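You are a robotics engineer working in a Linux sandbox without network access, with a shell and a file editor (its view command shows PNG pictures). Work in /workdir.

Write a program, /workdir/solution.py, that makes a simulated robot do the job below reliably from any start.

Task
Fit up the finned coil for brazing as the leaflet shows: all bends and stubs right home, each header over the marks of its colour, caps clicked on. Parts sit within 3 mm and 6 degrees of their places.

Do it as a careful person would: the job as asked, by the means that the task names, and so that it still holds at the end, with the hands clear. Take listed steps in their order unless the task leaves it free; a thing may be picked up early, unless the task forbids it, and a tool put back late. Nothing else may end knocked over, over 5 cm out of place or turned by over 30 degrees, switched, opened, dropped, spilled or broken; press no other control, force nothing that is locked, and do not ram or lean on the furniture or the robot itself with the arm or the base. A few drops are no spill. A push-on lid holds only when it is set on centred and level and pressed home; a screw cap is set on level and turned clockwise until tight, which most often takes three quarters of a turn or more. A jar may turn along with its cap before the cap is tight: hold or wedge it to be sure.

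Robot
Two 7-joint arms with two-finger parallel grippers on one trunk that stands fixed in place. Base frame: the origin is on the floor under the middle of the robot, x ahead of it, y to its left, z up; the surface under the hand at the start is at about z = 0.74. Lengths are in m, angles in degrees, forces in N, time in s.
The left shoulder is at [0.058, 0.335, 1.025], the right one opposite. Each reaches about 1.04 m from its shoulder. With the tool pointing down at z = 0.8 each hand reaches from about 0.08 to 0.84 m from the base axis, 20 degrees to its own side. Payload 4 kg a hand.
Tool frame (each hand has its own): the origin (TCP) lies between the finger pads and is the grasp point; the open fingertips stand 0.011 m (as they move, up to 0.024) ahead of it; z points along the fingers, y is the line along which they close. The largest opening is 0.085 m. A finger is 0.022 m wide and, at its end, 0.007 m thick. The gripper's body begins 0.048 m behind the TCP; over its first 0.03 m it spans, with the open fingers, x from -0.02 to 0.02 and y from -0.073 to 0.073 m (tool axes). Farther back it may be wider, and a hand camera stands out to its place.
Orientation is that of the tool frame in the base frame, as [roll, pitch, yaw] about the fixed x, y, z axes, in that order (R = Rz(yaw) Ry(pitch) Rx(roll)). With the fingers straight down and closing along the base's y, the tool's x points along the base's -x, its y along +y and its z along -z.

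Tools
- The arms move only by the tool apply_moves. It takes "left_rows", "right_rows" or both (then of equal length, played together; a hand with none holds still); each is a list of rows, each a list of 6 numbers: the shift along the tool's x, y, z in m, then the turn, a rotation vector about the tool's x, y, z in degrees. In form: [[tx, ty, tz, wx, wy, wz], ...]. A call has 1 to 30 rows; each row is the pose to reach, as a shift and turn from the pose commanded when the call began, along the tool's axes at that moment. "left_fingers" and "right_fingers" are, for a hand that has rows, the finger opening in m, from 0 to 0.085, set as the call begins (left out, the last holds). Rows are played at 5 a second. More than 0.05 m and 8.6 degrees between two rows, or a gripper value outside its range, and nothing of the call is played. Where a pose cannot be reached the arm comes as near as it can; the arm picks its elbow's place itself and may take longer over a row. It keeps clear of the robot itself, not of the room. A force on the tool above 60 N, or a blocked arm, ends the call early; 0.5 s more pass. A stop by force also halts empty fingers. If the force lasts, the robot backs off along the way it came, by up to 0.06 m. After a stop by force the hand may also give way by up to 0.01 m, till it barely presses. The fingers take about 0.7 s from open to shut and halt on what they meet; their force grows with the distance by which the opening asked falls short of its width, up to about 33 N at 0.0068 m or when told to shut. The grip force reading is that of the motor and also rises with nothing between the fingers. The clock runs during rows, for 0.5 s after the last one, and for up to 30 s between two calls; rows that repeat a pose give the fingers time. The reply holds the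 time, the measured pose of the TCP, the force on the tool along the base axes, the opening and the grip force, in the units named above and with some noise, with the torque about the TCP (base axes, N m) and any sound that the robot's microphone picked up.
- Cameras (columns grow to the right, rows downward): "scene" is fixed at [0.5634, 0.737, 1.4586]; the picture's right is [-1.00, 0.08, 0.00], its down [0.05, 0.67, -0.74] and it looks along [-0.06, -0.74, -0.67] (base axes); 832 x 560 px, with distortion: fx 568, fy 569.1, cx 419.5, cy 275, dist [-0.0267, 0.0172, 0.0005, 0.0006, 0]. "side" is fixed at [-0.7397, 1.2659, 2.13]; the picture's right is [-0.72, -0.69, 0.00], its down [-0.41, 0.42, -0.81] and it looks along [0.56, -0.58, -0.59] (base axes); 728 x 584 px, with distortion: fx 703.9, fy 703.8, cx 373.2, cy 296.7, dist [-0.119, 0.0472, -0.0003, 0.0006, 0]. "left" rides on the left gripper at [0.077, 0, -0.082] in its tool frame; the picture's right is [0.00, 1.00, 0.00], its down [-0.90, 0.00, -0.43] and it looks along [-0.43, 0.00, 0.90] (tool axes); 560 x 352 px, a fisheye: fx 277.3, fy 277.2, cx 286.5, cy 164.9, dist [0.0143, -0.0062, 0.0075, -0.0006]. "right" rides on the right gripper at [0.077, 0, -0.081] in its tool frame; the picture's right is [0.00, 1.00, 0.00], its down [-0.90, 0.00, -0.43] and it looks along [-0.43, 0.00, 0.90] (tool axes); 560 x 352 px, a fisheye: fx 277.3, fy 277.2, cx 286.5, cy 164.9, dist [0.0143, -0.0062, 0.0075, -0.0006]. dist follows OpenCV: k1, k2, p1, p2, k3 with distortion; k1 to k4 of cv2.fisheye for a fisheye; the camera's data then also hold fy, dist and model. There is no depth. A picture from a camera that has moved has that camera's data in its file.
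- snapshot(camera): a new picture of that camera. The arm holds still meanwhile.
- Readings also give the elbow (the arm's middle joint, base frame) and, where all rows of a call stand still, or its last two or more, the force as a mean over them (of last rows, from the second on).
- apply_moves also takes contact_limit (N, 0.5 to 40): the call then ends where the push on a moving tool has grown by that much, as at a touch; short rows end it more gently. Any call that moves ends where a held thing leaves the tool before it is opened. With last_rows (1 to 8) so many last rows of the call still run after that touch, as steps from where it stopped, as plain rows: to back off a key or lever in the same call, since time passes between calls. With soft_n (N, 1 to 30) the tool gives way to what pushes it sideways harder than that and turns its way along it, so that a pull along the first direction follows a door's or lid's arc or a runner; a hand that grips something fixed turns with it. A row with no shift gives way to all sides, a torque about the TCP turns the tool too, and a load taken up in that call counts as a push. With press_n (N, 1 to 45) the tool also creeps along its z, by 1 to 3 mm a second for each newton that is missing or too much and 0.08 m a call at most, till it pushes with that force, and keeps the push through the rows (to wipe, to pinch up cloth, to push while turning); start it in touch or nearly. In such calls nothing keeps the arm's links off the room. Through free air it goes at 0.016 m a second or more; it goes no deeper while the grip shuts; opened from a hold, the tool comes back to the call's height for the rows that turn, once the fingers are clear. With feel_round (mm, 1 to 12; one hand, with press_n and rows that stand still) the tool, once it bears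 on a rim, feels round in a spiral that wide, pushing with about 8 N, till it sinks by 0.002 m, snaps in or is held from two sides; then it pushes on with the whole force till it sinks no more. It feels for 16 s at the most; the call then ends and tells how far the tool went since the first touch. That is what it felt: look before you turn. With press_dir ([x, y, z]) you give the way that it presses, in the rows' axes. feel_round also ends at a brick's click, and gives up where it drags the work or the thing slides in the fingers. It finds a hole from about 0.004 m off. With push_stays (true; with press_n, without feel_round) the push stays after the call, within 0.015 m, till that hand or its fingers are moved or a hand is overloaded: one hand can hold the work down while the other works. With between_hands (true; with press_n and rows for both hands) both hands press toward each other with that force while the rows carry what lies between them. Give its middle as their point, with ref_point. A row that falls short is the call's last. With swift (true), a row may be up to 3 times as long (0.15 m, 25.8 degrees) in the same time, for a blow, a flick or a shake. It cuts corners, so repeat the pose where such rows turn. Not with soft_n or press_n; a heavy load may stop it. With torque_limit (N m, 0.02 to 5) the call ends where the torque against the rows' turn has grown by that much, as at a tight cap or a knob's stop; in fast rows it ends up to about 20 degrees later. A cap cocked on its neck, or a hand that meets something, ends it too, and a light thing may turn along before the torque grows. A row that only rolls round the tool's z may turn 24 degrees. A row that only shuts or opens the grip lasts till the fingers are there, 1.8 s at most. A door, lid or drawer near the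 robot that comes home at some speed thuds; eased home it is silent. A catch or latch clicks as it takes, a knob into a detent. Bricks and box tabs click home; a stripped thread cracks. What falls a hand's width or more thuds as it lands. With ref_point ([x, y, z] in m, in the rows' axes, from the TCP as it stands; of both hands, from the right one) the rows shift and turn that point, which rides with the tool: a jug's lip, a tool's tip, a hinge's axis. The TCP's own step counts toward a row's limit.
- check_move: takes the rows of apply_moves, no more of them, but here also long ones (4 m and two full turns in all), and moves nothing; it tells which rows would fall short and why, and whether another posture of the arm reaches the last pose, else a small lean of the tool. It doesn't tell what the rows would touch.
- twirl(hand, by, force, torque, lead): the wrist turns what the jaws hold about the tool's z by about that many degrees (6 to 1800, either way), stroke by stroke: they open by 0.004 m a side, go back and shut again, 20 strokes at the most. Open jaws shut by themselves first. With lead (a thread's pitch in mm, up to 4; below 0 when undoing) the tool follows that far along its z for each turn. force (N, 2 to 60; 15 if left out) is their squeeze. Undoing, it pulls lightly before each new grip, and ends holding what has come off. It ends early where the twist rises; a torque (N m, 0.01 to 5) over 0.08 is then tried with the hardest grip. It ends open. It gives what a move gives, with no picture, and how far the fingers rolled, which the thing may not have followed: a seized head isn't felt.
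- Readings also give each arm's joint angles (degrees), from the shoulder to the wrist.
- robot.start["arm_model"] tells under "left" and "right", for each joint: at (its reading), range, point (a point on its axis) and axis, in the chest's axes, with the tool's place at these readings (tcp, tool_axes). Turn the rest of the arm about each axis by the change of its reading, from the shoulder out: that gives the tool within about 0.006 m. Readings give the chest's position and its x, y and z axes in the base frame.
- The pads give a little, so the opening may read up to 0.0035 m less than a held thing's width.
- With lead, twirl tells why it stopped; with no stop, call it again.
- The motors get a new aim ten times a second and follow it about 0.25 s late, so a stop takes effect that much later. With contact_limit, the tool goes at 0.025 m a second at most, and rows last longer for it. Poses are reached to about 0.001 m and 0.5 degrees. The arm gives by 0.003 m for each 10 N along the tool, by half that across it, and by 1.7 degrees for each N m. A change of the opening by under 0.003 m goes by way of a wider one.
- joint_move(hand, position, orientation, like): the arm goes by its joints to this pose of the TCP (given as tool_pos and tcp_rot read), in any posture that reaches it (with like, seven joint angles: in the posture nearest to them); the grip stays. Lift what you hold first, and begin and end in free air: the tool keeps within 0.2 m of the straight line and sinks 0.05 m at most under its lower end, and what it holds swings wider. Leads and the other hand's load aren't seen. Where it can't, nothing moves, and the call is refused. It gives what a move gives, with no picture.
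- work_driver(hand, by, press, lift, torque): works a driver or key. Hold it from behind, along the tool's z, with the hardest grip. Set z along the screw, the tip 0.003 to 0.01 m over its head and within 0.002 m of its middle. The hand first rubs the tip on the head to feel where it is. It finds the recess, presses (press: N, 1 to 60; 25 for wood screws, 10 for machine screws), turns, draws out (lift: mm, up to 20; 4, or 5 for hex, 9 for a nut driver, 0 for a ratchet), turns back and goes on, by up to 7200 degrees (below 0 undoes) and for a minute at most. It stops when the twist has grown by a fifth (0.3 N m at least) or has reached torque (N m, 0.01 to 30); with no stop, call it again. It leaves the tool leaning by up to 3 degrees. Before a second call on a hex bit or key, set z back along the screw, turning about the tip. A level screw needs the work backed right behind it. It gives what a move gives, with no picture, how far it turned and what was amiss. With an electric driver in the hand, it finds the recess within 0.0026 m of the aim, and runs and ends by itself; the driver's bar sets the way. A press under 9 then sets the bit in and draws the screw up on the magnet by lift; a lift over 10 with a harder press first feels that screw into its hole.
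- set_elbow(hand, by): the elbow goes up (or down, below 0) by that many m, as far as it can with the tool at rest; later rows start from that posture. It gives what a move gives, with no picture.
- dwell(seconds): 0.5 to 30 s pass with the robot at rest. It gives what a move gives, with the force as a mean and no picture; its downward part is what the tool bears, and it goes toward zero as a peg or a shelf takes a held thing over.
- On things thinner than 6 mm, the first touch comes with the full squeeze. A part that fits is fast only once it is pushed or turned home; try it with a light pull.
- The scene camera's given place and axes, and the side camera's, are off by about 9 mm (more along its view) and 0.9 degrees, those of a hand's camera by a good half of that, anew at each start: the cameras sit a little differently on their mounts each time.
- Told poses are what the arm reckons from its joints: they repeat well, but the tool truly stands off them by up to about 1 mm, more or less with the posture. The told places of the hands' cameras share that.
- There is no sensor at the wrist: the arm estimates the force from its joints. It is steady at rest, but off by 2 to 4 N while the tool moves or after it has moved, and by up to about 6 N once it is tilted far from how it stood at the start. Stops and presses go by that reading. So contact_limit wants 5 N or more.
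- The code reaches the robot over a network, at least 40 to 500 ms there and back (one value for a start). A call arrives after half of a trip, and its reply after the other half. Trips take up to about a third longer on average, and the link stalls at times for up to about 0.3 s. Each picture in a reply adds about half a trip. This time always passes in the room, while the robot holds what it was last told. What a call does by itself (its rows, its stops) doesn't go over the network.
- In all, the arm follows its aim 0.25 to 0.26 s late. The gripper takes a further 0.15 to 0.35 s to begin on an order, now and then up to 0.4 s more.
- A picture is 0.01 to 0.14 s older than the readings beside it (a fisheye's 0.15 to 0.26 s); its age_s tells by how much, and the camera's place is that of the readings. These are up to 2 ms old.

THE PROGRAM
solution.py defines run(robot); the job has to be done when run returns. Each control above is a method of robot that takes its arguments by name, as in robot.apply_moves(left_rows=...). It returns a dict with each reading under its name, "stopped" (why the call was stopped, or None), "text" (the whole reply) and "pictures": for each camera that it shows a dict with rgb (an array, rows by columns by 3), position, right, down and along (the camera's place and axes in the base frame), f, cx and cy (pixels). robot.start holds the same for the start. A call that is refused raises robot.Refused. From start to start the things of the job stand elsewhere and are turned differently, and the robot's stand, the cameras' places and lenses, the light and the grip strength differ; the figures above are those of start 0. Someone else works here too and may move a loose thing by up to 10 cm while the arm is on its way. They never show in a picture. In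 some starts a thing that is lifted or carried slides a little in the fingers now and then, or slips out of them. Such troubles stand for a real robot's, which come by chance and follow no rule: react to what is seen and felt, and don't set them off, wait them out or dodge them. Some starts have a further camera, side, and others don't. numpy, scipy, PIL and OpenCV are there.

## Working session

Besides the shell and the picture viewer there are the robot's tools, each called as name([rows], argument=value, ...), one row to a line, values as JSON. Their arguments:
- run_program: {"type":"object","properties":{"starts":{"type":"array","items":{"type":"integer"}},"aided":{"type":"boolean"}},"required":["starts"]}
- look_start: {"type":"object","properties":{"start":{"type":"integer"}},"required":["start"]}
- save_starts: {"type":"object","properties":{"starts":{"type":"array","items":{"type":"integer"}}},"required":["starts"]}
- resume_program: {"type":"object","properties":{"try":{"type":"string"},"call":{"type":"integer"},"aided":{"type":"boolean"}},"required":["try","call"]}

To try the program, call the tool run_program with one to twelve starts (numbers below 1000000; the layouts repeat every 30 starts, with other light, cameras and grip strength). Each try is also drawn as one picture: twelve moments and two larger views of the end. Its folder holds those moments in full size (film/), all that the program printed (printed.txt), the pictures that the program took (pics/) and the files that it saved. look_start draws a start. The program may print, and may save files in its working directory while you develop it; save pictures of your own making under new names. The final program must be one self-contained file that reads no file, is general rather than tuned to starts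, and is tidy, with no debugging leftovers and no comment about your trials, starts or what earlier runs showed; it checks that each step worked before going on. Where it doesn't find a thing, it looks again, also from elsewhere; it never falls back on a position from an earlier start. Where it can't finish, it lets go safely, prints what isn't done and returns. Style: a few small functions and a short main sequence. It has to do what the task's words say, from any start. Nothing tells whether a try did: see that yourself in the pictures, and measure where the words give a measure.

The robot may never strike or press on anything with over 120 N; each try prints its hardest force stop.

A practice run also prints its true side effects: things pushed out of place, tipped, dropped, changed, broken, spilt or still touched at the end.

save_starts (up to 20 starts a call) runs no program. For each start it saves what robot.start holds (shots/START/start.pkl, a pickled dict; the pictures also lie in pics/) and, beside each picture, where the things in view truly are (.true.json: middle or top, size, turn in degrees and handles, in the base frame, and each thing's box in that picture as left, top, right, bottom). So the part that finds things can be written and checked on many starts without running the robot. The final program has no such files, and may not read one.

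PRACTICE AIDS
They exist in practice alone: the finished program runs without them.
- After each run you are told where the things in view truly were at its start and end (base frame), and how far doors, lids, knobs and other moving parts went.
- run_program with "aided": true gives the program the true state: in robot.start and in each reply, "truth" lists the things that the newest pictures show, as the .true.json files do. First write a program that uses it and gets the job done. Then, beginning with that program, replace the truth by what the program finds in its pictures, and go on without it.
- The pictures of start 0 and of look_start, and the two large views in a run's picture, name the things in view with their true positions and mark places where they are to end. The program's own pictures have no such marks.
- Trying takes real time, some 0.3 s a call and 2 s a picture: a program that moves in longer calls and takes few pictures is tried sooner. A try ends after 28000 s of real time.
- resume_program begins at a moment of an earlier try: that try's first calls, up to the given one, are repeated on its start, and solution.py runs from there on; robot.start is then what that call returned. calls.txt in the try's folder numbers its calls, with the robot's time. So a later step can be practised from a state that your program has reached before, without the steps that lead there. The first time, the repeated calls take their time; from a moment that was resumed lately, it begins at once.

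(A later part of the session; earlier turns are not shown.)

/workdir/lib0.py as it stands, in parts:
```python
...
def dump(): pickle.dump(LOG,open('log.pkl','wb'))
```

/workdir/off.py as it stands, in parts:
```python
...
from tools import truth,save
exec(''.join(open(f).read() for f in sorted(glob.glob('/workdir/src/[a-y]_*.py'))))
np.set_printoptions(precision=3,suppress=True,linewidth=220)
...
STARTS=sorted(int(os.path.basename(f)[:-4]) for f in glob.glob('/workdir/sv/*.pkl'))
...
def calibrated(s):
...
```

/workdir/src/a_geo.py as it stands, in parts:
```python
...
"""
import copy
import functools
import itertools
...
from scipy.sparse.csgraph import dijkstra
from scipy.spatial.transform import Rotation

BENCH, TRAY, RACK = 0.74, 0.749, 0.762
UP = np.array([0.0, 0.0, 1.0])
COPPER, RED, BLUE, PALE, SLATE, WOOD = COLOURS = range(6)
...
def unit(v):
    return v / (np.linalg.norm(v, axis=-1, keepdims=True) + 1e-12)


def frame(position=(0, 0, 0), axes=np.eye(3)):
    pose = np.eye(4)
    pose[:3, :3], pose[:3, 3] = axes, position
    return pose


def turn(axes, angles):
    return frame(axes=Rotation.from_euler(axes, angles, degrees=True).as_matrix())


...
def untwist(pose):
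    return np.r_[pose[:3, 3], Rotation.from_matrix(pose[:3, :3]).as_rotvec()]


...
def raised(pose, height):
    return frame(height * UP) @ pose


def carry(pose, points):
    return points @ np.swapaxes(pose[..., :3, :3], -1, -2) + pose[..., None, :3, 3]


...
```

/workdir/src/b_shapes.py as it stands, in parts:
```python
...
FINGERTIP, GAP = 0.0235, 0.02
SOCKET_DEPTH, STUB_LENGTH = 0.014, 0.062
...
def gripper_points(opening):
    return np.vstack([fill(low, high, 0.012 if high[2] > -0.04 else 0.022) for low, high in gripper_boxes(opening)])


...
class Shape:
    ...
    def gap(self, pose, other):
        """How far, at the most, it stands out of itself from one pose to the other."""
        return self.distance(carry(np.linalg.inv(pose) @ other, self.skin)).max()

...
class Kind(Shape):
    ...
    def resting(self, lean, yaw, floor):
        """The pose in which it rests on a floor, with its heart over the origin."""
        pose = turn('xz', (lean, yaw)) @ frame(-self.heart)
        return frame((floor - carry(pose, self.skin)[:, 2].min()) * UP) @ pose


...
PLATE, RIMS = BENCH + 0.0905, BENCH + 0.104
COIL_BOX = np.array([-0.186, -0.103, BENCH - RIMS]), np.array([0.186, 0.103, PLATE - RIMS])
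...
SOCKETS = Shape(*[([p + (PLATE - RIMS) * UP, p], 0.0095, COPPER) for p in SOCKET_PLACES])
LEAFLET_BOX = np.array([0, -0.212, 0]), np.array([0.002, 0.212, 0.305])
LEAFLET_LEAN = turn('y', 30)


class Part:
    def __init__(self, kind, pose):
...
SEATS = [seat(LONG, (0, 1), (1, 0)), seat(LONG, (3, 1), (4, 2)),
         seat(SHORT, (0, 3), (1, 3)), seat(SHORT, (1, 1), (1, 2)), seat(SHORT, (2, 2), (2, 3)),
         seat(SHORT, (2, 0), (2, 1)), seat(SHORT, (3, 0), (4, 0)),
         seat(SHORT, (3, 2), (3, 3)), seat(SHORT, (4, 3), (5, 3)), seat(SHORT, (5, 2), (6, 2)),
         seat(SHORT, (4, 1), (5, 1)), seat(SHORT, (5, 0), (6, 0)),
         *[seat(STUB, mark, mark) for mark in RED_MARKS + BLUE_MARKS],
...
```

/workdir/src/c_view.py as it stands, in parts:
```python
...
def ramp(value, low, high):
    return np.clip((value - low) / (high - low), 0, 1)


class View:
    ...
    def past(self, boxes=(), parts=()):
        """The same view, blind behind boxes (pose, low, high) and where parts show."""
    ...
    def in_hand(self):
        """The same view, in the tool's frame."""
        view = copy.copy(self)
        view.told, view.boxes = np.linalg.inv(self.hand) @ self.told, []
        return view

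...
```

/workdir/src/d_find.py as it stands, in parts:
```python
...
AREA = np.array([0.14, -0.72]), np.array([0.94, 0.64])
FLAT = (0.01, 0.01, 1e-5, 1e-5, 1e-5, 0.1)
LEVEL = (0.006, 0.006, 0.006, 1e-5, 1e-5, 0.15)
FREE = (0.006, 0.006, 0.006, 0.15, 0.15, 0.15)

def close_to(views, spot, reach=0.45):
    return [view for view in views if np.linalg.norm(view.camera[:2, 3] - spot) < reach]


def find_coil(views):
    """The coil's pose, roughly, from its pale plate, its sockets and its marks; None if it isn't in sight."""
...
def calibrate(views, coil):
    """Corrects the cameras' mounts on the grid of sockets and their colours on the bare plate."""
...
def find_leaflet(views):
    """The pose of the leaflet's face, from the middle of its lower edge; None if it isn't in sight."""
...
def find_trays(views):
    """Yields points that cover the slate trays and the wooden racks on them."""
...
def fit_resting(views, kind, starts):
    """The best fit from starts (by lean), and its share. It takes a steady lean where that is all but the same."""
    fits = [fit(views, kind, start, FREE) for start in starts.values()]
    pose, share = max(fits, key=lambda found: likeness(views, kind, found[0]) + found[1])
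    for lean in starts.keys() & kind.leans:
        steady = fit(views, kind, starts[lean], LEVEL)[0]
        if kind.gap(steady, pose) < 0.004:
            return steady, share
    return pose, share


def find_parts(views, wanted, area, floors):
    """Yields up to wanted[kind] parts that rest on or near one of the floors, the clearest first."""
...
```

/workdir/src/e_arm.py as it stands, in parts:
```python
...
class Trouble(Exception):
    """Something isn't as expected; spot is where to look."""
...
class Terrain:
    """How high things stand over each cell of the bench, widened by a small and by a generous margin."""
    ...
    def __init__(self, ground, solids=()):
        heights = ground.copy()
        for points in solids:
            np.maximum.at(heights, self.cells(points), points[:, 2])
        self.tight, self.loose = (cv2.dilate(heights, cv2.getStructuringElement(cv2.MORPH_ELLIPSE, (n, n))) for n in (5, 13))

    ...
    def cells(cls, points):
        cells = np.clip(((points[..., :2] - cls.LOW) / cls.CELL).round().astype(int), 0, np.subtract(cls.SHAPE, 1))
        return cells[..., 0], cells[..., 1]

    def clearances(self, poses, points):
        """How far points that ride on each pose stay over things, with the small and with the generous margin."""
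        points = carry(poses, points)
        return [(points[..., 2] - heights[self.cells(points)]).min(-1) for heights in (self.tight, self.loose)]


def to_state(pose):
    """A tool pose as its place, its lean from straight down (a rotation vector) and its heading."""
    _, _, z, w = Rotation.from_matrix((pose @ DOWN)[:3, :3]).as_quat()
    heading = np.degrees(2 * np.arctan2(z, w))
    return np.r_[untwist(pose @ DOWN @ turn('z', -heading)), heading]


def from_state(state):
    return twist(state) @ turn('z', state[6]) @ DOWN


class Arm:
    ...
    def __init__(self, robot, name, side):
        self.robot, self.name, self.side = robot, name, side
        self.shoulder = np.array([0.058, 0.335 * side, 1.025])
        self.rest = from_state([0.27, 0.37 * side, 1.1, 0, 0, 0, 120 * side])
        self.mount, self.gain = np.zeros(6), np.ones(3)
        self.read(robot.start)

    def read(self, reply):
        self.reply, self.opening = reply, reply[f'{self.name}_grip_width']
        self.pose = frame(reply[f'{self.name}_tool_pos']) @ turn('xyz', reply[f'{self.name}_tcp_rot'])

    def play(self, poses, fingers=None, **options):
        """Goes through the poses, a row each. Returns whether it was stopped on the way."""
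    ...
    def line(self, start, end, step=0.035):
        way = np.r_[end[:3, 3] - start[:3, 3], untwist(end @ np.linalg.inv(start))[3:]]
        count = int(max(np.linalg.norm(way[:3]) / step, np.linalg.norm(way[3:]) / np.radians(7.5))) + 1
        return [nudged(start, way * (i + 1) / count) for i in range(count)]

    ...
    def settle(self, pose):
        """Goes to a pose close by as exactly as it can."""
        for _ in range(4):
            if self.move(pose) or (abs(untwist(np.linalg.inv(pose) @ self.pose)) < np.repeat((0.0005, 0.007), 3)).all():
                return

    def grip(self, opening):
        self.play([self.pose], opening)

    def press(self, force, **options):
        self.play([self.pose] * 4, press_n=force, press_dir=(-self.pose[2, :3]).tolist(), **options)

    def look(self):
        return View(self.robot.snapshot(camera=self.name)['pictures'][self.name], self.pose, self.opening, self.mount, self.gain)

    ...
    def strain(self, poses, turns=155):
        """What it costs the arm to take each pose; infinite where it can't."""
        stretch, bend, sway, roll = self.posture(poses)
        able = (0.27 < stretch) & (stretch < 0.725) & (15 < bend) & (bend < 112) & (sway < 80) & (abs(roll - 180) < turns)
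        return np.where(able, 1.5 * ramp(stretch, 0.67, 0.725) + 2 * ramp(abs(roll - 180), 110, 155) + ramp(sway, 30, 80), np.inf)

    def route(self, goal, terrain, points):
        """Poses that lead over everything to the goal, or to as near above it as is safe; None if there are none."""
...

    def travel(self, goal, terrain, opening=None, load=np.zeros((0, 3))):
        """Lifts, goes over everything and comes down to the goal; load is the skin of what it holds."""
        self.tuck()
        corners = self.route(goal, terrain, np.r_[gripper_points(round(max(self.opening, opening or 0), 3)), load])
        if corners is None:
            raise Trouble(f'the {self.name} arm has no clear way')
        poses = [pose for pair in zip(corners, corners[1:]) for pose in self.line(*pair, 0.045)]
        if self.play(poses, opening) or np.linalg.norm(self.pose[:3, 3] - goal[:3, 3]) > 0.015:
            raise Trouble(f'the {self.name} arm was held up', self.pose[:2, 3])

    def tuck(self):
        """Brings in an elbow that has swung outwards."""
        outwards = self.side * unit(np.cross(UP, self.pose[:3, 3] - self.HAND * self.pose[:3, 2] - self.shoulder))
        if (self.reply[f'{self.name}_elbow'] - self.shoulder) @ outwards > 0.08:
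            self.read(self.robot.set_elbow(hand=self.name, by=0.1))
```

```bash
cd /workdir && python3 - <<'EOF'
def sub(f,a,b,n=1):
    s=open(f).read(); assert s.count(a)>=1,(f,a); open(f,'w').write(s.replace(a,b,n))
sub('src/d_find.py','kind.gap(steady, pose) < 0.004','kind.gap(steady, pose) < 0.003')
sub('src/e_arm.py',"""        able = (0.27 < stretch) & (stretch < 0.725) & (15 < bend) & (bend < 112) & (sway < 80) & (abs(roll - 180) < turns)
""","""        apart = np.linalg.norm(poses[..., :2, 3] - 0.15 * poses[..., :2, 2] - self.rest[:2, 3] * (1, -1), axis=-1) > 0.24
        able = apart & (0.27 < stretch) & (stretch < 0.725) & (15 < bend) & (bend < 112) & (sway < 80) & (abs(roll - 180) < turns)
""")
EOF
cat > src/f_plan.py <<'EOF'


# ---------------------------------------------------------------- planning

HOVER = 0.055
Move = collections.namedtuple('Move', 'cost arm part start grasp width goal direct')


def grip_costs(arms, kind, pose, terrain):
    """What it costs to hold a part at that pose, by arm, twin and grasp; infinite where it can't be done."""
    tools = pose @ kind.twins[:, None] @ kind.grasps
    costs = np.array([arm.strain(tools) + arm.strain(raised(tools, HOVER)) for arm in arms]) + kind.costs
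    for grasp, width in enumerate(kind.widths):
        tight, loose = terrain.clearances(tools[:, grasp], gripper_points(width + GAP))
        costs[..., grasp] += np.where(tight > -0.003, 12 * ramp(-tight, -0.001, 0.003) + 3 * (loose < 0), np.inf)
    return costs


def plan(arms, part, goal, terrain, stops=(), whim=0):
    """The first move of the cheapest way to the goal, which may set the part down at stops to grip it anew."""
    kind, poses = part.kind, [part.pose, goal, *stops]
    costs = np.array([grip_costs(arms, kind, pose, terrain) for pose in poses])
    costs += whim * np.random.random(costs.shape[:2] + (1, len(kind.grasps)))
    legs = costs.min(2)[:, None] + costs.min(2) + 8
    total, ahead = dijkstra(legs.min((2, 3)), indices=1, return_predecessors=True)
    if np.isinf(total[0]):
        return Move(np.inf, *[None] * 7)
    arm, grasp = np.unravel_index(legs[0, ahead[0]].argmin(), legs.shape[2:])
    start, end = (poses[i] @ kind.twins[costs[i, arm, :, grasp].argmin()] for i in (0, ahead[0]))
    return Move(total[0], arms[arm], part, start, kind.grasps[grasp], kind.widths[grasp], end, ahead[0] == 1)
EOF
cat > src/g_job.py <<'EOF'


# ---------------------------------------------------------------- the job

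# Where the right hand looks from (x, y, heading); the left one mirrors it.
SURVEY = ((0.25, -0.08, -60), (0.25, -0.28, -60), (0.45, -0.30, -60), (0.50, -0.05, -20), (0.60, -0.10, -120), (0.45, -0.30, -120),
          (0.65, -0.20, -150), (0.65, -0.30, -195), (0.55, 0.0, -210), (0.60, -0.30, -245), (0.45, -0.30, -270), (0.32, -0.15, -190))
PATIENCE = 14


class Job:
    """What is known of the bench, and the steps that work on it."""

    def __init__(self, robot):
        self.arms = Arm(robot, 'right', -1), Arm(robot, 'left', 1)
        self.ground, self.wall = np.full(Terrain.SHAPE, 1.0, np.float32), -0.45
        self.coil, self.boxes, self.bare = None, [], np.zeros((0, 2))
        self.loose, self.filled, self.troubles = [], [], 0

    def parts(self, but=None):
        return [Part(seat.kind, self.coil @ seat.pose) for seat in self.filled] + [part for part in self.loose if part is not but]

    def terrain(self, but=None):
        if self.coil is None:
            return Terrain(self.ground)
        return Terrain(self.ground, [carry(self.coil, COIL_TOP)] + [carry(part.pose, part.kind.skin) for part in self.parts(but)])

    def park(self, but=None):
        for arm in self.arms:
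            if arm is not but and np.linalg.norm(arm.pose - arm.rest) > 0.05:
                arm.travel(arm.rest, self.terrain(), 0.085)

    def look_from(self, arm, poses):
        """Yields a view from each of the poses that the arm can take."""
        self.park(but=arm)
        terrain = self.terrain()
        for pose in poses:
            pose = raised(pose, max(0, 0.03 - terrain.clearances(pose, gripper_points(0.085))[1]))
            if np.isfinite(arm.strain(pose, 170)) and pose[2, 3] < 1.1:
                arm.travel(pose, terrain, 0.085)
                yield arm.look()

    def look_round(self, spot, height):
        """Views of a spot from all sides."""
        arm = self.arms[int(spot[1] > 0)]
        poses = [from_state([*spot, height, 0, 0, 0, heading * arm.side]) @ frame((0.03, 0, 0)) @ turn('y', -10)
                 for heading in (0, 72, 144, 216, 288)]
        return list(self.look_from(arm, poses))

    def survey(self, spot=None):
        """Looks over the whole bench, and closely at the spot, and finds everything anew."""
        views = []
        for arm in self.arms:
            places = (SURVEY + np.random.uniform(-1, 1, (len(SURVEY), 3)) * (0.02, 0.02, 10) * min(self.troubles, 2))
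            views += self.look_from(arm, [from_state([x, y, 1.05, 0, 0, 0, heading]) for x, y, heading in places * (1, -arm.side, -arm.side)])
        if spot is not None:
            views += self.look_round(spot, 0.97)
        self.find_work(views)
        views = [view.past(self.boxes) for view in views]
        self.filled = [seat for seat in self.filled if self.is_home(views, seat)]
        self.loose = []
        wanted = collections.Counter(seat.kind for seat in SEATS if seat not in self.filled)
        for area, floors in ((AREA, BENCH_FLOORS), (self.coil[:2, 3] + ((-0.2,), (0.2,)), COIL_FLOORS)):
            if wanted.total():
                self.loose += find_parts([view.past(parts=self.parts()) for view in views], wanted, area, floors)
        self.map_ground([view.past(parts=self.parts()) for view in views])

    def find_work(self, views):
        coil = find_coil(views)
        if coil is None:
            raise Trouble('the coil is not in sight')
        if self.coil is None:
            calibrate(views, coil)
        self.coil = fit(close_to(views, coil[:2, 3], 0.4), SOCKETS, coil, FLAT, (8, 6, 4, 3, 3))[0]
        self.boxes = [(self.coil, *COIL_BOX)]
        leaflet = find_leaflet([view.past(self.boxes) for view in views])
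        if leaflet is None:
            raise Trouble('the leaflet is not in sight')
        self.boxes.append((leaflet, *LEAFLET_BOX))

    def map_ground(self, views):
        """Maps the trays, the leaflet, the wall that may stand beyond the outermost part, and bare spots of the bench."""
        trays, leaflet = list(find_trays(views)), carry(self.boxes[1][0], LEAFLET_ROOM)
        self.wall = min([self.wall] + [part.spot[1] - 0.075 for part in self.loose])
        wall = fill((0, -0.9, 1.3), (1.2, self.wall, 1.3), 0.0015)
        self.ground = Terrain(np.full(Terrain.SHAPE, BENCH, np.float32), [*trays, leaflet, wall]).heights
        known = np.vstack([*trays, carry(self.coil, COIL_TOP), leaflet[leaflet[:, 2] < TRAY]])[:, :2]
        spots = fill(*AREA, 0.01)
        self.bare = spots[Delaunay(known[ConvexHull(known).vertices]).find_simplex(spots) >= 0]

    def free_spots(self, part):
        """Up to three spots on the bench, far apart, with the most room round them."""
        room = ndimage.distance_transform_edt(self.terrain(but=part).heights < BENCH + 0.001)[Terrain.cells(self.bare)]
        room = room * Terrain.CELL * np.isfinite(np.min([arm.strain(np.array([from_state([*spot, 0.8, 0, 0, 0, 140 * arm.side]) for spot in self.bare]))
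                                                        for arm in self.arms], 0))
        spots = []
        while len(spots) < 3 and room.max() > np.linalg.norm(part.kind.skin - part.kind.heart, axis=1).max():
            spots.append(self.bare[room.argmax()])
            room[np.linalg.norm(self.bare - spots[-1], axis=1) < 0.15] = 0
        return spots

    def is_home(self, views, seat):
        pose = self.coil @ seat.pose
        others = [Part(other.kind, self.coil @ other.pose) for other in self.filled if other is not seat]
        views = [view.past(parts=others) for view in close_to(views, pose[:2, 3])]
        found, share = fit(views, seat.kind, pose, LEVEL, (5, 3, 3))
        return share > 0.4 and seat.kind.gap(pose, found) < 0.004

    def inspect(self, part):
        """Finds a loose part anew from close by."""
        height = carry(part.pose, part.kind.heart)[0, 2]
        views = [view.past(self.boxes, self.parts(but=part)) for view in self.look_round(part.spot, height + 0.11)]
        floors = COIL_FLOORS if height > PLATE else BENCH_FLOORS
        found = list(find_parts(views, collections.Counter([part.kind]), part.spot + ((-0.08,), (0.08,)), floors))
        if not found:
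            raise Trouble(f'a {part.kind.name} is not where it was', part.spot)
        part.pose = found[0].pose

    def choose(self, seat):
        """The next move that brings a part towards the seat."""
        goal, parts = self.coil @ seat.pose, [part for part in self.loose if part.kind is seat.kind]
        if not parts:
            raise Trouble(f'no loose {seat.kind.name} is in sight')
        part = min(parts, key=lambda part: plan(self.arms, part, goal, self.terrain(but=part)).cost)
        if part.pose[2, 2] < 0.9999 or part.kind.colour != COPPER:
            self.inspect(part)
        terrain, whim = self.terrain(but=part), min(self.troubles, 4)
        move = plan(self.arms, part, goal, terrain, whim=whim)
        if move.cost > 24:
            stops = [frame((*spot, 0)) @ part.kind.resting(lean, yaw, BENCH)
                     for spot in self.free_spots(part) for lean in part.kind.leans for yaw in range(0, 360, 45)]
            move = plan(self.arms, part, goal, terrain, stops, whim)
        if np.isinf(move.cost):
            raise Trouble(f'no grip leads the {part.kind.name} to its place', part.spot)
        return move

    def pick(self, move):
        """Takes the part up. Returns its pose in the tool's frame."""
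        arm, part = move.arm, move.part
        self.park(but=arm)
        closing = (move.start @ move.grasp)[:3, 1]
        back = unit(UP - closing[2] * closing)
        arm.travel(frame(HOVER * back) @ move.start @ move.grasp, self.terrain(), move.width + GAP)
        pose, share = fit([arm.look().past(self.boxes, self.parts(but=part))], part.kind, move.start, NEAR, (8, 5, 3, 3))
        if share < 0.45 or part.kind.gap(pose, move.start) > 0.006:
            raise Trouble(f'a {part.kind.name} is not where it was', part.spot)
        arm.settle(frame(0.035 * back) @ pose @ move.grasp)
        arm.move(pose @ move.grasp, 0.005, contact_limit=8)
        arm.grip(0)
        if abs(arm.opening - move.width) > 0.0035:
            raise Trouble(f'the fingers missed the {part.kind.name}', part.spot)
        self.loose.remove(part)
        arm.load = Part(part.kind, np.linalg.inv(arm.pose) @ pose)

    def present(self, move):
        """Carries the part over its goal and sees how it sits in the fingers. Returns the view."""
        arm, load = move.arm, move.arm.load
        arm.travel(raised(move.goal @ np.linalg.inv(load.pose), HOVER), self.terrain())
        if abs(arm.opening - move.width) > 0.0035:
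            raise Trouble(f'the {load.kind.name} slipped out', move.goal[:2, 3])
        view = arm.look()
        load.pose, share = fit([view.in_hand()], load.kind, load.pose, IN_HAND, (14, 9, 5, 3, 3))
        return view.past(parts=[Part(load.kind, arm.pose @ load.pose), *self.parts()])

    def set_down(self, move):
        self.present(move)
        arm, load = move.arm, move.arm.load
        arm.move(raised(move.goal @ np.linalg.inv(load.pose), -0.004), 0.005, contact_limit=6)
        self.loose.append(Part(load.kind, arm.pose @ load.pose))
        arm.release(HOVER)

    def insert(self, move, seat):
        arm, load, name = move.arm, move.arm.load, seat.kind.name
        goal = np.linalg.inv(self.coil) @ move.goal
        coil, share = fit([self.present(move)], SOCKETS, self.coil, FLAT, (8, 5, 3, 3))
        if share < 0.4 or np.linalg.norm(coil - self.coil) > 0.05:
            raise Trouble('the coil is not where it was')
        self.coil = coil
        home = coil @ goal @ np.linalg.inv(load.pose)
        arm.settle(raised(home, SOCKET_DEPTH + 0.008))
        arm.move(raised(home, -0.002), 0.003, contact_limit=10)
        if arm.pose[2, 3] > home[2, 3] + 0.006:
            arm.press(12, feel_round=5)
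        if arm.pose[2, 3] > home[2, 3] + 0.006:
            raise Trouble(f'the {name} does not go in', home[:2, 3])
        arm.press(20)
        arm.release(HOVER)
        self.filled.append(seat)
        if not self.is_home([arm.look()], seat):
            raise Trouble(f'the {name} does not look home', home[:2, 3])

    def fill(self, seat):
        for _ in range(4):
            move = self.choose(seat)
            self.pick(move)
            if move.direct:
                return self.insert(move, seat)
            self.set_down(move)
        raise Trouble(f'the {seat.kind.name} does not come to rest as it should')

    def let_go(self):
        """Sets down whatever a hand still holds, on a free spot."""
        for arm in self.arms:
            if arm.load and arm.opening > 0.005:
                kind, terrain = arm.load.kind, self.terrain()
                skin = carry(arm.load.pose, kind.skin)
                tools = [from_state([*spot, 0, *to_state(arm.pose)[3:6] * 0, heading]) for spot in self.free_spots(arm.load) for heading in range(0, 360, 30)]
                tools = [raised(tool, -terrain.clearances(tool, np.r_[skin, gripper_points(0.04)])[0]) for tool in tools]
                tool = min(tools, key=lambda tool: arm.strain(tool) + 200 * tool[2, 3])
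                arm.travel(raised(tool, 0.03), terrain)
                arm.move(raised(tool, -0.02), 0.004, contact_limit=6)
                self.loose.append(Part(kind, arm.pose @ arm.load.pose))
            if arm.load or arm.opening < 0.03:
                arm.release(HOVER)


def run(robot):
    job, spot = Job(robot), None
    while job.troubles < PATIENCE:
        try:
            job.let_go()
            job.survey(spot)
            seats, spot = [seat for seat in SEATS if seat not in job.filled], None
            if not seats:
                break
            for seat in seats:
                job.fill(seat)
        except Trouble as trouble:
            print('Looking again:', trouble)
            spot, job.troubles = trouble.spot, job.troubles + 1
    job.let_go()
    job.park()
    missing = collections.Counter(seat.kind.name for seat in SEATS if seat not in job.filled)
    print(f'Not fitted: {dict(missing)}' if missing else 'All parts are home.')
EOF
python3 - <<'EOF'
import os; os.chdir('/workdir')
def sub(f,a,b,n=1):
    s=open(f).read(); assert s.count(a)>=1,(f,a); open(f,'w').write(s.replace(a,b,n))
sub('src/a_geo.py','import copy\n','import collections\nimport copy\n')
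sub('src/a_geo.py','from scipy.spatial.transform','from scipy.spatial import ConvexHull, Delaunay\nfrom scipy.spatial.transform')
sub('src/b_shapes.py',"LEAFLET_BOX =","COIL_TOP = np.r_[fill((*COIL_BOX[0][:2], PLATE - RIMS), COIL_BOX[1], 0.0014), SOCKETS.skin]\nLEAFLET_BOX =")
sub('src/b_shapes.py',"LEAFLET_LEAN = turn('y', 30)\n","""LEAFLET_LEAN = turn('y', 30)
LEAFLET_ROOM = np.r_[fill((-0.01, -0.225, -0.01), (-0.01, 0.225, 0.315), 0.002), fill((-0.01, -0.225, 0.315), (0.15, 0.225, 0.315), 0.002)]
BENCH_FLOORS, COIL_FLOORS = (BENCH, TRAY, RACK), (PLATE, RIMS, RIMS + 0.02, RIMS + 0.04)
""")
sub('src/d_find.py',"FREE = (","NEAR = (0.004, 0.004, 0.0007, 0.02, 0.02, 0.08)\nIN_HAND = (0.003, 0.0015, 0.003, 0.01, 0.1, 0.01)\nFREE = (")
sub('src/e_arm.py',"""        heights = ground.copy()
        for points in solids:
            np.maximum.at(heights, self.cells(points), points[:, 2])
        self.tight, self.loose = (cv2.dilate(heights,""","""        self.heights = ground.copy()
        for points in solids:
            np.maximum.at(self.heights, self.cells(points), np.float32(points[:, 2]))
        self.tight, self.loose = (cv2.dilate(self.heights,""")
sub('src/e_arm.py',"self.mount, self.gain = np.zeros(6), np.ones(3)","self.mount, self.gain, self.load = np.zeros(6), np.ones(3), None")
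sub('src/e_arm.py',"""    def press(self""","""    def release(self, lift):
        self.grip(min(self.opening + GAP, 0.085))
        self.load = None
        self.play([*self.line(self.pose, raised(self.pose, lift), 0.02), raised(self.pose, lift)])

    def press(self""")
sub('src/e_arm.py',"""    def travel(self, goal, terrain, opening=None, load=np.zeros((0, 3))):
        \"\"\"Lifts, goes over everything and comes down to the goal; load is the skin of what it holds.\"\"\"
        self.tuck()
        corners = self.route(goal, terrain, np.r_[gripper_points(round(max(self.opening, opening or 0), 3)), load])
""","""    def travel(self, goal, terrain, opening=None):
        \"\"\"Lifts, goes over everything and comes down to the goal.\"\"\"
        self.tuck()
        points = gripper_points(round(max(self.opening, opening or 0), 3))
        corners = self.route(goal, terrain, np.r_[points, carry(self.load.pose, self.load.kind.skin[::3])] if self.load else points)
""")
EOF
cat > src/z_dev.py <<'EOF'


# ---- dev logging
import pickle as _pk, time as _time, traceback as _tb
_LOG=[]; _EV=[]; _T0=_time.time(); _OUT=open('dev.txt','w')
def _p(*a): print(*a,file=_OUT,flush=True)
def _tag():
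    return '/'.join(f.name for f in _tb.extract_stack() if f.name in ('survey','inspect','look_round','pick','present','insert','set_down','let_go','is_home','fill'))
_look=Arm.look
def _mylook(self):
    v=_look(self); v.n=len(_LOG); p=dict(v.lens); p['rgb']=cv2.imencode('.png',p['rgb'])[1]
    _LOG.append((_tag(),self.name,self.pose.copy(),self.opening,p,self.mount,self.gain)); return v
Arm.look=_mylook
_fit=fit
def fit(views,shape,pose,spread,*a,**k):
    P,sh=_fit(views,shape,pose,spread,*a,**k); t=_tag(); who=_tb.extract_stack()[-2].name
    if who in ('pick','present','insert','is_home','find_work'):
        d=np.r_[(P-pose)[:3,3]*1e3,np.degrees(untwist(P@np.linalg.inv(pose))[3:])]
        n=getattr(shape,'name','coil'); _EV.append((who,n,[v.n for v in views],pose,P,sh))
        _p(f'   {who} {n} v{views[0].n if len(views)==1 else "*"} share {sh:.2f} d',np.round(d,1),f'gap {shape.gap(pose,P)*1e3:.1f}' if n!='coil' else '')
    return P,sh
_read=Arm.read
def _myread(self,r):
    _read(self,r); who=[f.name for f in _tb.extract_stack()]
    if r.get('stopped') or r.get('heard') or 'press' in who or ('insert' in who and 'move' in who and 'settle' not in who) or 'grip' in who:
        _p('     ',r['time_s'],'/'.join(w for w in who if w in('pick','insert','set_down','let_go','press','grip','release','settle','travel')),np.round(self.pose[:3,3],4),'F',r[self.name+'_ft_force'],'w',self.opening,r.get('stopped') or '',r.get('heard') or '')
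    _ELB.append(r[self.name+'_elbow'][1])
_ELB=[]
Arm.read=_myread
_choose=Job.choose
def _mychoose(self,seat):
    m=_choose(self,seat); st=to_state(m.start@m.grasp); en=to_state(m.goal@m.grasp)
    _p(f'seat {SEATS.index(seat)} {seat.kind.name} {m.arm.name} cost {m.cost:.1f} direct {m.direct} from',np.round(m.start[:3,3],4),f'lean {np.degrees(np.arccos(np.clip(m.start[2,2],-1,1))):.0f} tool lean {np.degrees(np.linalg.norm(st[3:6])):.0f}/{np.degrees(np.linalg.norm(en[3:6])):.0f} home z {(m.goal@m.grasp)[2,3]:.4f} real {_time.time()-_T0:.0f}')
    return m
Job.choose=_mychoose
_survey=Job.survey
def _mysurvey(self,spot=None):
    n=len(_LOG); _survey(self,spot)
    _EV.append(('survey',list(range(n,len(_LOG))),self.coil,self.boxes,[(p.kind.name,p.pose) for p in self.loose],[SEATS.index(s) for s in self.filled]))
    _p(f'SURVEY v{n}-{len(_LOG)-1} filled {len(self.filled)} loose {len(self.loose)} real {_time.time()-_T0:.0f}',[(p.kind.name,np.round(p.pose[:3,3],3).tolist(),round(np.degrees(np.arccos(np.clip(p.pose[2,2],-1,1))))) for p in self.loose if p.pose[2,2]<.999 or len(self.loose)<4])
Job.survey=_mysurvey
_inspect=Job.inspect
def _myinspect(self,part):
    n=len(_LOG); P=part.pose; _inspect(self,part); _EV.append(('inspect',part.kind.name,list(range(n,len(_LOG))),P,part.pose,0))
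    _p(f'   inspect {part.kind.name} v{n}-{len(_LOG)-1} lean',*[round(np.degrees(np.arccos(np.clip(q[2,2],-1,1)))) for q in (P,part.pose)],f'gap {part.kind.gap(P,part.pose)*1e3:.1f}')
Job.inspect=_myinspect
_ti=Trouble.__init__
def _myti(self,m,spot=None): _ti(self,m,spot); _p('TROUBLE',m,spot,'after v',len(_LOG)-1)
Trouble.__init__=_myti
_run=run
def run(robot):
    try: _run(robot)
    finally:
        _pk.dump((_LOG,_EV),open('log.pkl','wb')); print(f'views {len(_LOG)} real {_time.time()-_T0:.0f} elbow {min(_ELB):.2f}')
EOF
./build.sh src/*.py; cat > c12.py <<'EOF'
from off import *
class R: start=__import__('tools').load(0)
for s in map(int,sys.argv[1:]) if sys.argv[1:] else STARTS:
    V,T,Lf=calibrated(s); J=Job(R); J.coil=T; J.boxes=[(T,*COIL_BOX),(Lf,*LEAFLET_BOX)]; J.loose=found(s); t0=time.time()
    J.map_ground([v.past(J.boxes,J.loose) for v in V]); J.inspect=lambda p:None; o=f'{s}:'
    for seat in SEATS:
        for i in range(4):
            try: m=J.choose(seat)
            except Trouble as e: o+=f' FAIL({e})'; J.loose.remove([p for p in J.loose if p.kind is seat.kind][0]); break
            a=m.arm; ter=J.terrain(); a.pose=a.rest; pts=gripper_points(m.width+GAP)
            r1=a.route(raised(m.start@m.grasp,HOVER),ter,pts); a.pose=m.start@m.grasp; J.loose.remove(m.part)
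            r2=a.route(raised(m.goal@m.grasp,HOVER),J.terrain(),np.r_[pts,carry(np.linalg.inv(m.grasp),m.part.kind.skin)])
            l=[np.degrees(np.linalg.norm(to_state(q@m.grasp)[3:6])) for q in (m.start,m.goal)]
            if m.cost>12 or not r1 or not r2: o+=f' {SEATS.index(seat)}{a.name[0]}:{m.cost:.0f}({l[0]:.0f}/{l[1]:.0f}){"" if m.direct else "R"}{"" if r1 else " NOROUTE1"}{"" if r2 else " NOROUTE2"}'
            if m.direct: break
            J.loose.append(Part(seat.kind,m.goal))
        J.filled.append(seat)
    print(o,f'{time.time()-t0:.0f}s',flush=True)
EOF
OMP_NUM_THREADS=1 python3 c5.py >/dev/null; OMP_NUM_THREADS=1 python3 c12.py
```

```text
0: 5s
1: FAIL(no grip leads the stub to its place) FAIL(no grip leads the stub to its place) 16l:13(15/15) 18r:19(5/30) NOROUTE1 10s
2: 15r:29(40/45) 7s
3: 15r:19(14/45) 18r:18(12/30) 4s
4: 16r:12(15/15) 4s
5: 18r:21(15/15) NOROUTE1 5s
6: 16l:17(30/30) 18r:17(20/30) 5s
7: FAIL(no grip leads the stub to its place) 7s
8: 18r:13(30/30) 5s
9: 0l:13(30/30) 11l:21(45/45)R FAIL(no grip leads the red cap to its place) 7s
10: 16r:17(30/30) 18r:16(30/30) 5s
11: 18r:30(15/15)R 7s
12: 14r:22(39/45) FAIL(no grip leads the stub to its place) FAIL(no grip leads the blue header to its place) 18r:25(15/15) 10s
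29: 15r:23(38/45) 19r:12(15/15) 5s
```

run_program(starts=[0,4])

```text
start 0: the program crashed; ended at 1061 s after 540 calls; force stops 0; side effects: none; picture: runs/012_start0/film.png
truly, at the start (base frame, m): finned coil middle [0.575, -0.002, 0.792], turned -87.0 degrees; short bend middle [0.413, 0.367, 0.776], turned -91.0 degrees; short bend middle [0.411, 0.267, 0.776], turned -91.0 degrees; short bend middle [0.475, 0.366, 0.776], turned -91.0 degrees; short bend middle [0.473, 0.266, 0.776], turned -91.0 degrees; short bend middle [0.537, 0.365, 0.776], turned -91.0 degrees; short bend middle [0.535, 0.265, 0.776], turned -91.0 degrees; short bend middle [0.599, 0.365, 0.776], turned -91.0 degrees; short bend middle [0.597, 0.265, 0.776], turned -91.0 degrees; short bend middle [0.661, 0.364, 0.776], turned -91.0 degrees; short bend middle [0.659, 0.264, 0.776], turned -91.0 degrees; long bend middle [0.429, -0.294, 0.776], turned -88.0 degrees; long bend middle [0.487, -0.292, 0.776], turned -88.0 degrees; stub tube middle [0.668, -0.516, 0.771], turned 80.0 degrees; stub tube middle [0.395, -0.093, 0.771], turned 73.0 degrees; stub tube middle [0.382, -0.416, 0.771], turned 134.0 degrees
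truly, at the end (base frame, m): finned coil middle [0.575, -0.002, 0.792], turned -87.0 degrees; short bend middle [0.506, -0.131, 0.857], turned -87.0 degrees; short bend middle [0.554, -0.078, 0.857], turned -87.0 degrees; short bend middle [0.606, -0.126, 0.857], turned 93.0 degrees; short bend middle [0.654, -0.073, 0.857], turned -87.0 degrees; short bend middle [0.625, 0.0, 0.857], turned -177.0 degrees; short bend middle [0.644, 0.126, 0.857], turned -87.0 degrees; short bend middle [0.501, -0.031, 0.857], turned 93.0 degrees; short bend middle [0.523, 0.045, 0.857], turned -177.0 degrees; short bend middle [0.57, 0.098, 0.857], turned 3.0 degrees; short bend middle [0.623, 0.05, 0.857], turned 3.0 degrees; long bend middle [0.519, 0.12, 0.857], turned 48.0 degrees; long bend middle [0.576, -0.027, 0.857], turned 138.0 degrees; stub tube middle [0.668, -0.516, 0.771], turned 80.0 degrees; stub tube middle [0.397, -0.01, 0.748], turned -148.0 degrees; stub tube middle [0.382, -0.416, 0.771], turned 134.0 degrees
Looking again: the coil is not where it was
Looking again: the coil is not where it was
Looking again: the coil is not where it was
Looking again: the coil is not where it was
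views 156 real 882 elbow -0.62
Traceback (most recent call last):
  File "solution.py", line 1037, in run
    try: _run(robot)
         ~~~~^^^^^^^
  File "solution.py", line 973, in run
    job.survey(spot)
    ~~~~~~~~~~^^^^^^
  File "solution.py", line 1023, in _mysurvey
    n=len(_LOG); _survey(self,spot)
                 ~~~~~~~^^^^^^^^^^^
  File "solution.py", line 806, in survey
    views += self.look_from(arm, [from_state([x, y, 1.05, 0, 0, 0, heading]) for x, y, heading in places * (1, -arm.side, -arm.side)])
  File "solution.py", line 791, in look_from
    arm.travel(pose, terrain, 0.085)
    ~~~~~~~~~~^^^^^^^^^^^^^^^^^^^^^^
  File "solution.py", line 714, in travel
    if self.play(poses, opening) or np.linalg.norm(self.pose[:3, 3] - goal[:3, 3]) > 0.015:
       ~~~~~~~~~^^^^^^^^^^^^^^^^
  File "solution.py", line 637, in play
    self.read(self.robot.apply_moves(**{f'{self.name}_rows': rows}, **options))
              ~~~~~~~~~~~~~~~~~~~~~~^^^^^^^^^^^^^^^^^^^^^^^^^^^^^^^^^^^^^^^^^^
Refused: row 1 steps farther than a row can; nothing moved

start 4: the program crashed; ended at 893 s after 443 calls; force stops 0; side effects: stub tube is still touched; picture: runs/012_start4/film.png
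truly, at the start (base frame, m): finned coil middle [0.599, -0.006, 0.792], turned -90.0 degrees; short bend middle [0.404, 0.377, 0.776], turned -92.0 degrees; short bend middle [0.4, 0.277, 0.776], turned -92.0 degrees; short bend middle [0.466, 0.375, 0.776], turned -92.0 degrees; short bend middle [0.462, 0.275, 0.776], turned -92.0 degrees; short bend middle [0.528, 0.372, 0.776], turned -92.0 degrees; short bend middle [0.524, 0.272, 0.776], turned -92.0 degrees; short bend middle [0.59, 0.369, 0.776], turned -92.0 degrees; short bend middle [0.586, 0.269, 0.776], turned -92.0 degrees; short bend middle [0.652, 0.367, 0.776], turned -92.0 degrees; short bend middle [0.647, 0.267, 0.776], turned -92.0 degrees; long bend middle [0.424, -0.29, 0.776], turned -90.0 degrees; long bend middle [0.482, -0.29, 0.776], turned -90.0 degrees; stub tube middle [0.404, -0.134, 0.771], turned -176.0 degrees; stub tube middle [0.564, -0.477, 0.771], turned -137.0 degrees; stub tube middle [0.482, -0.469, 0.771], turned -128.0 degrees
truly, at the end (base frame, m): finned coil middle [0.6, -0.006, 0.792], turned -90.0 degrees; short bend middle [0.525, -0.131, 0.857], turned -90.0 degrees; short bend middle [0.575, -0.081, 0.857], turned -90.0 degrees; short bend middle [0.674, 0.119, 0.857], turned 90.0 degrees; short bend middle [0.549, 0.044, 0.857], turned 0.0 degrees; short bend middle [0.525, -0.031, 0.857], turned -90.0 degrees; short bend middle [0.599, 0.094, 0.857], turned 0.0 degrees; short bend middle [0.625, -0.131, 0.857], turned -90.0 degrees; short bend middle [0.649, 0.044, 0.857], turned 0.0 degrees; short bend middle [0.675, -0.081, 0.857], turned -90.0 degrees; short bend middle [0.65, -0.006, 0.857], turned 0.0 degrees; long bend middle [0.6, -0.031, 0.857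], turned 135.0 degrees; long bend middle [0.549, 0.119, 0.857], turned -135.0 degrees; stub tube middle [0.524, 0.144, 0.861], turned -89.0 degrees; stub tube middle [0.564, -0.477, 0.771], turned -137.0 degrees; stub tube middle [0.578, -0.037, 0.945], turned -75.0 degrees
Looking again: the stub does not look home
Looking again: the coil is not where it was
views 119 real 724 elbow -0.61
Traceback (most recent call last):
  File "solution.py", line 1037, in run
    try: _run(robot)
         ~~~~^^^^^^^
  File "solution.py", line 978, in run
    job.fill(seat)
    ~~~~~~~~^^^^^^
  File "solution.py", line 948, in fill
    return self.insert(move, seat)
           ~~~~~~~~~~~^^^^^^^^^^^^
  File "solution.py", line 926, in insert
    coil, share = fit([self.present(move)], SOCKETS, self.coil, FLAT, (8, 5, 3, 3))
                       ~~~~~~~~~~~~^^^^^^
  File "solution.py", line 909, in present
    arm.travel(raised(move.goal @ np.linalg.inv(load.pose), HOVER), self.terrain())
    ~~~~~~~~~~^^^^^^^^^^^^^^^^^^^^^^^^^^^^^^^^^^^^^^^^^^^^^^^^^^^^^^^^^^^^^^^^^^^^^
  File "solution.py", line 714, in travel
    if self.play(poses, opening) or np.linalg.norm(self.pose[:3, 3] - goal[:3, 3]) > 0.015:
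       ~~~~~~~~~^^^^^^^^^^^^^^^^
  File "solution.py", line 637, in play
    self.read(self.robot.apply_moves(**{f'{self.name}_rows': rows}, **options))
              ~~~~~~~~~~~~~~~~~~~~~~^^^^^^^^^^^^^^^^^^^^^^^^^^^^^^^^^^^^^^^^^^
Refused: row 1 steps farther than a row can; nothing moved
```

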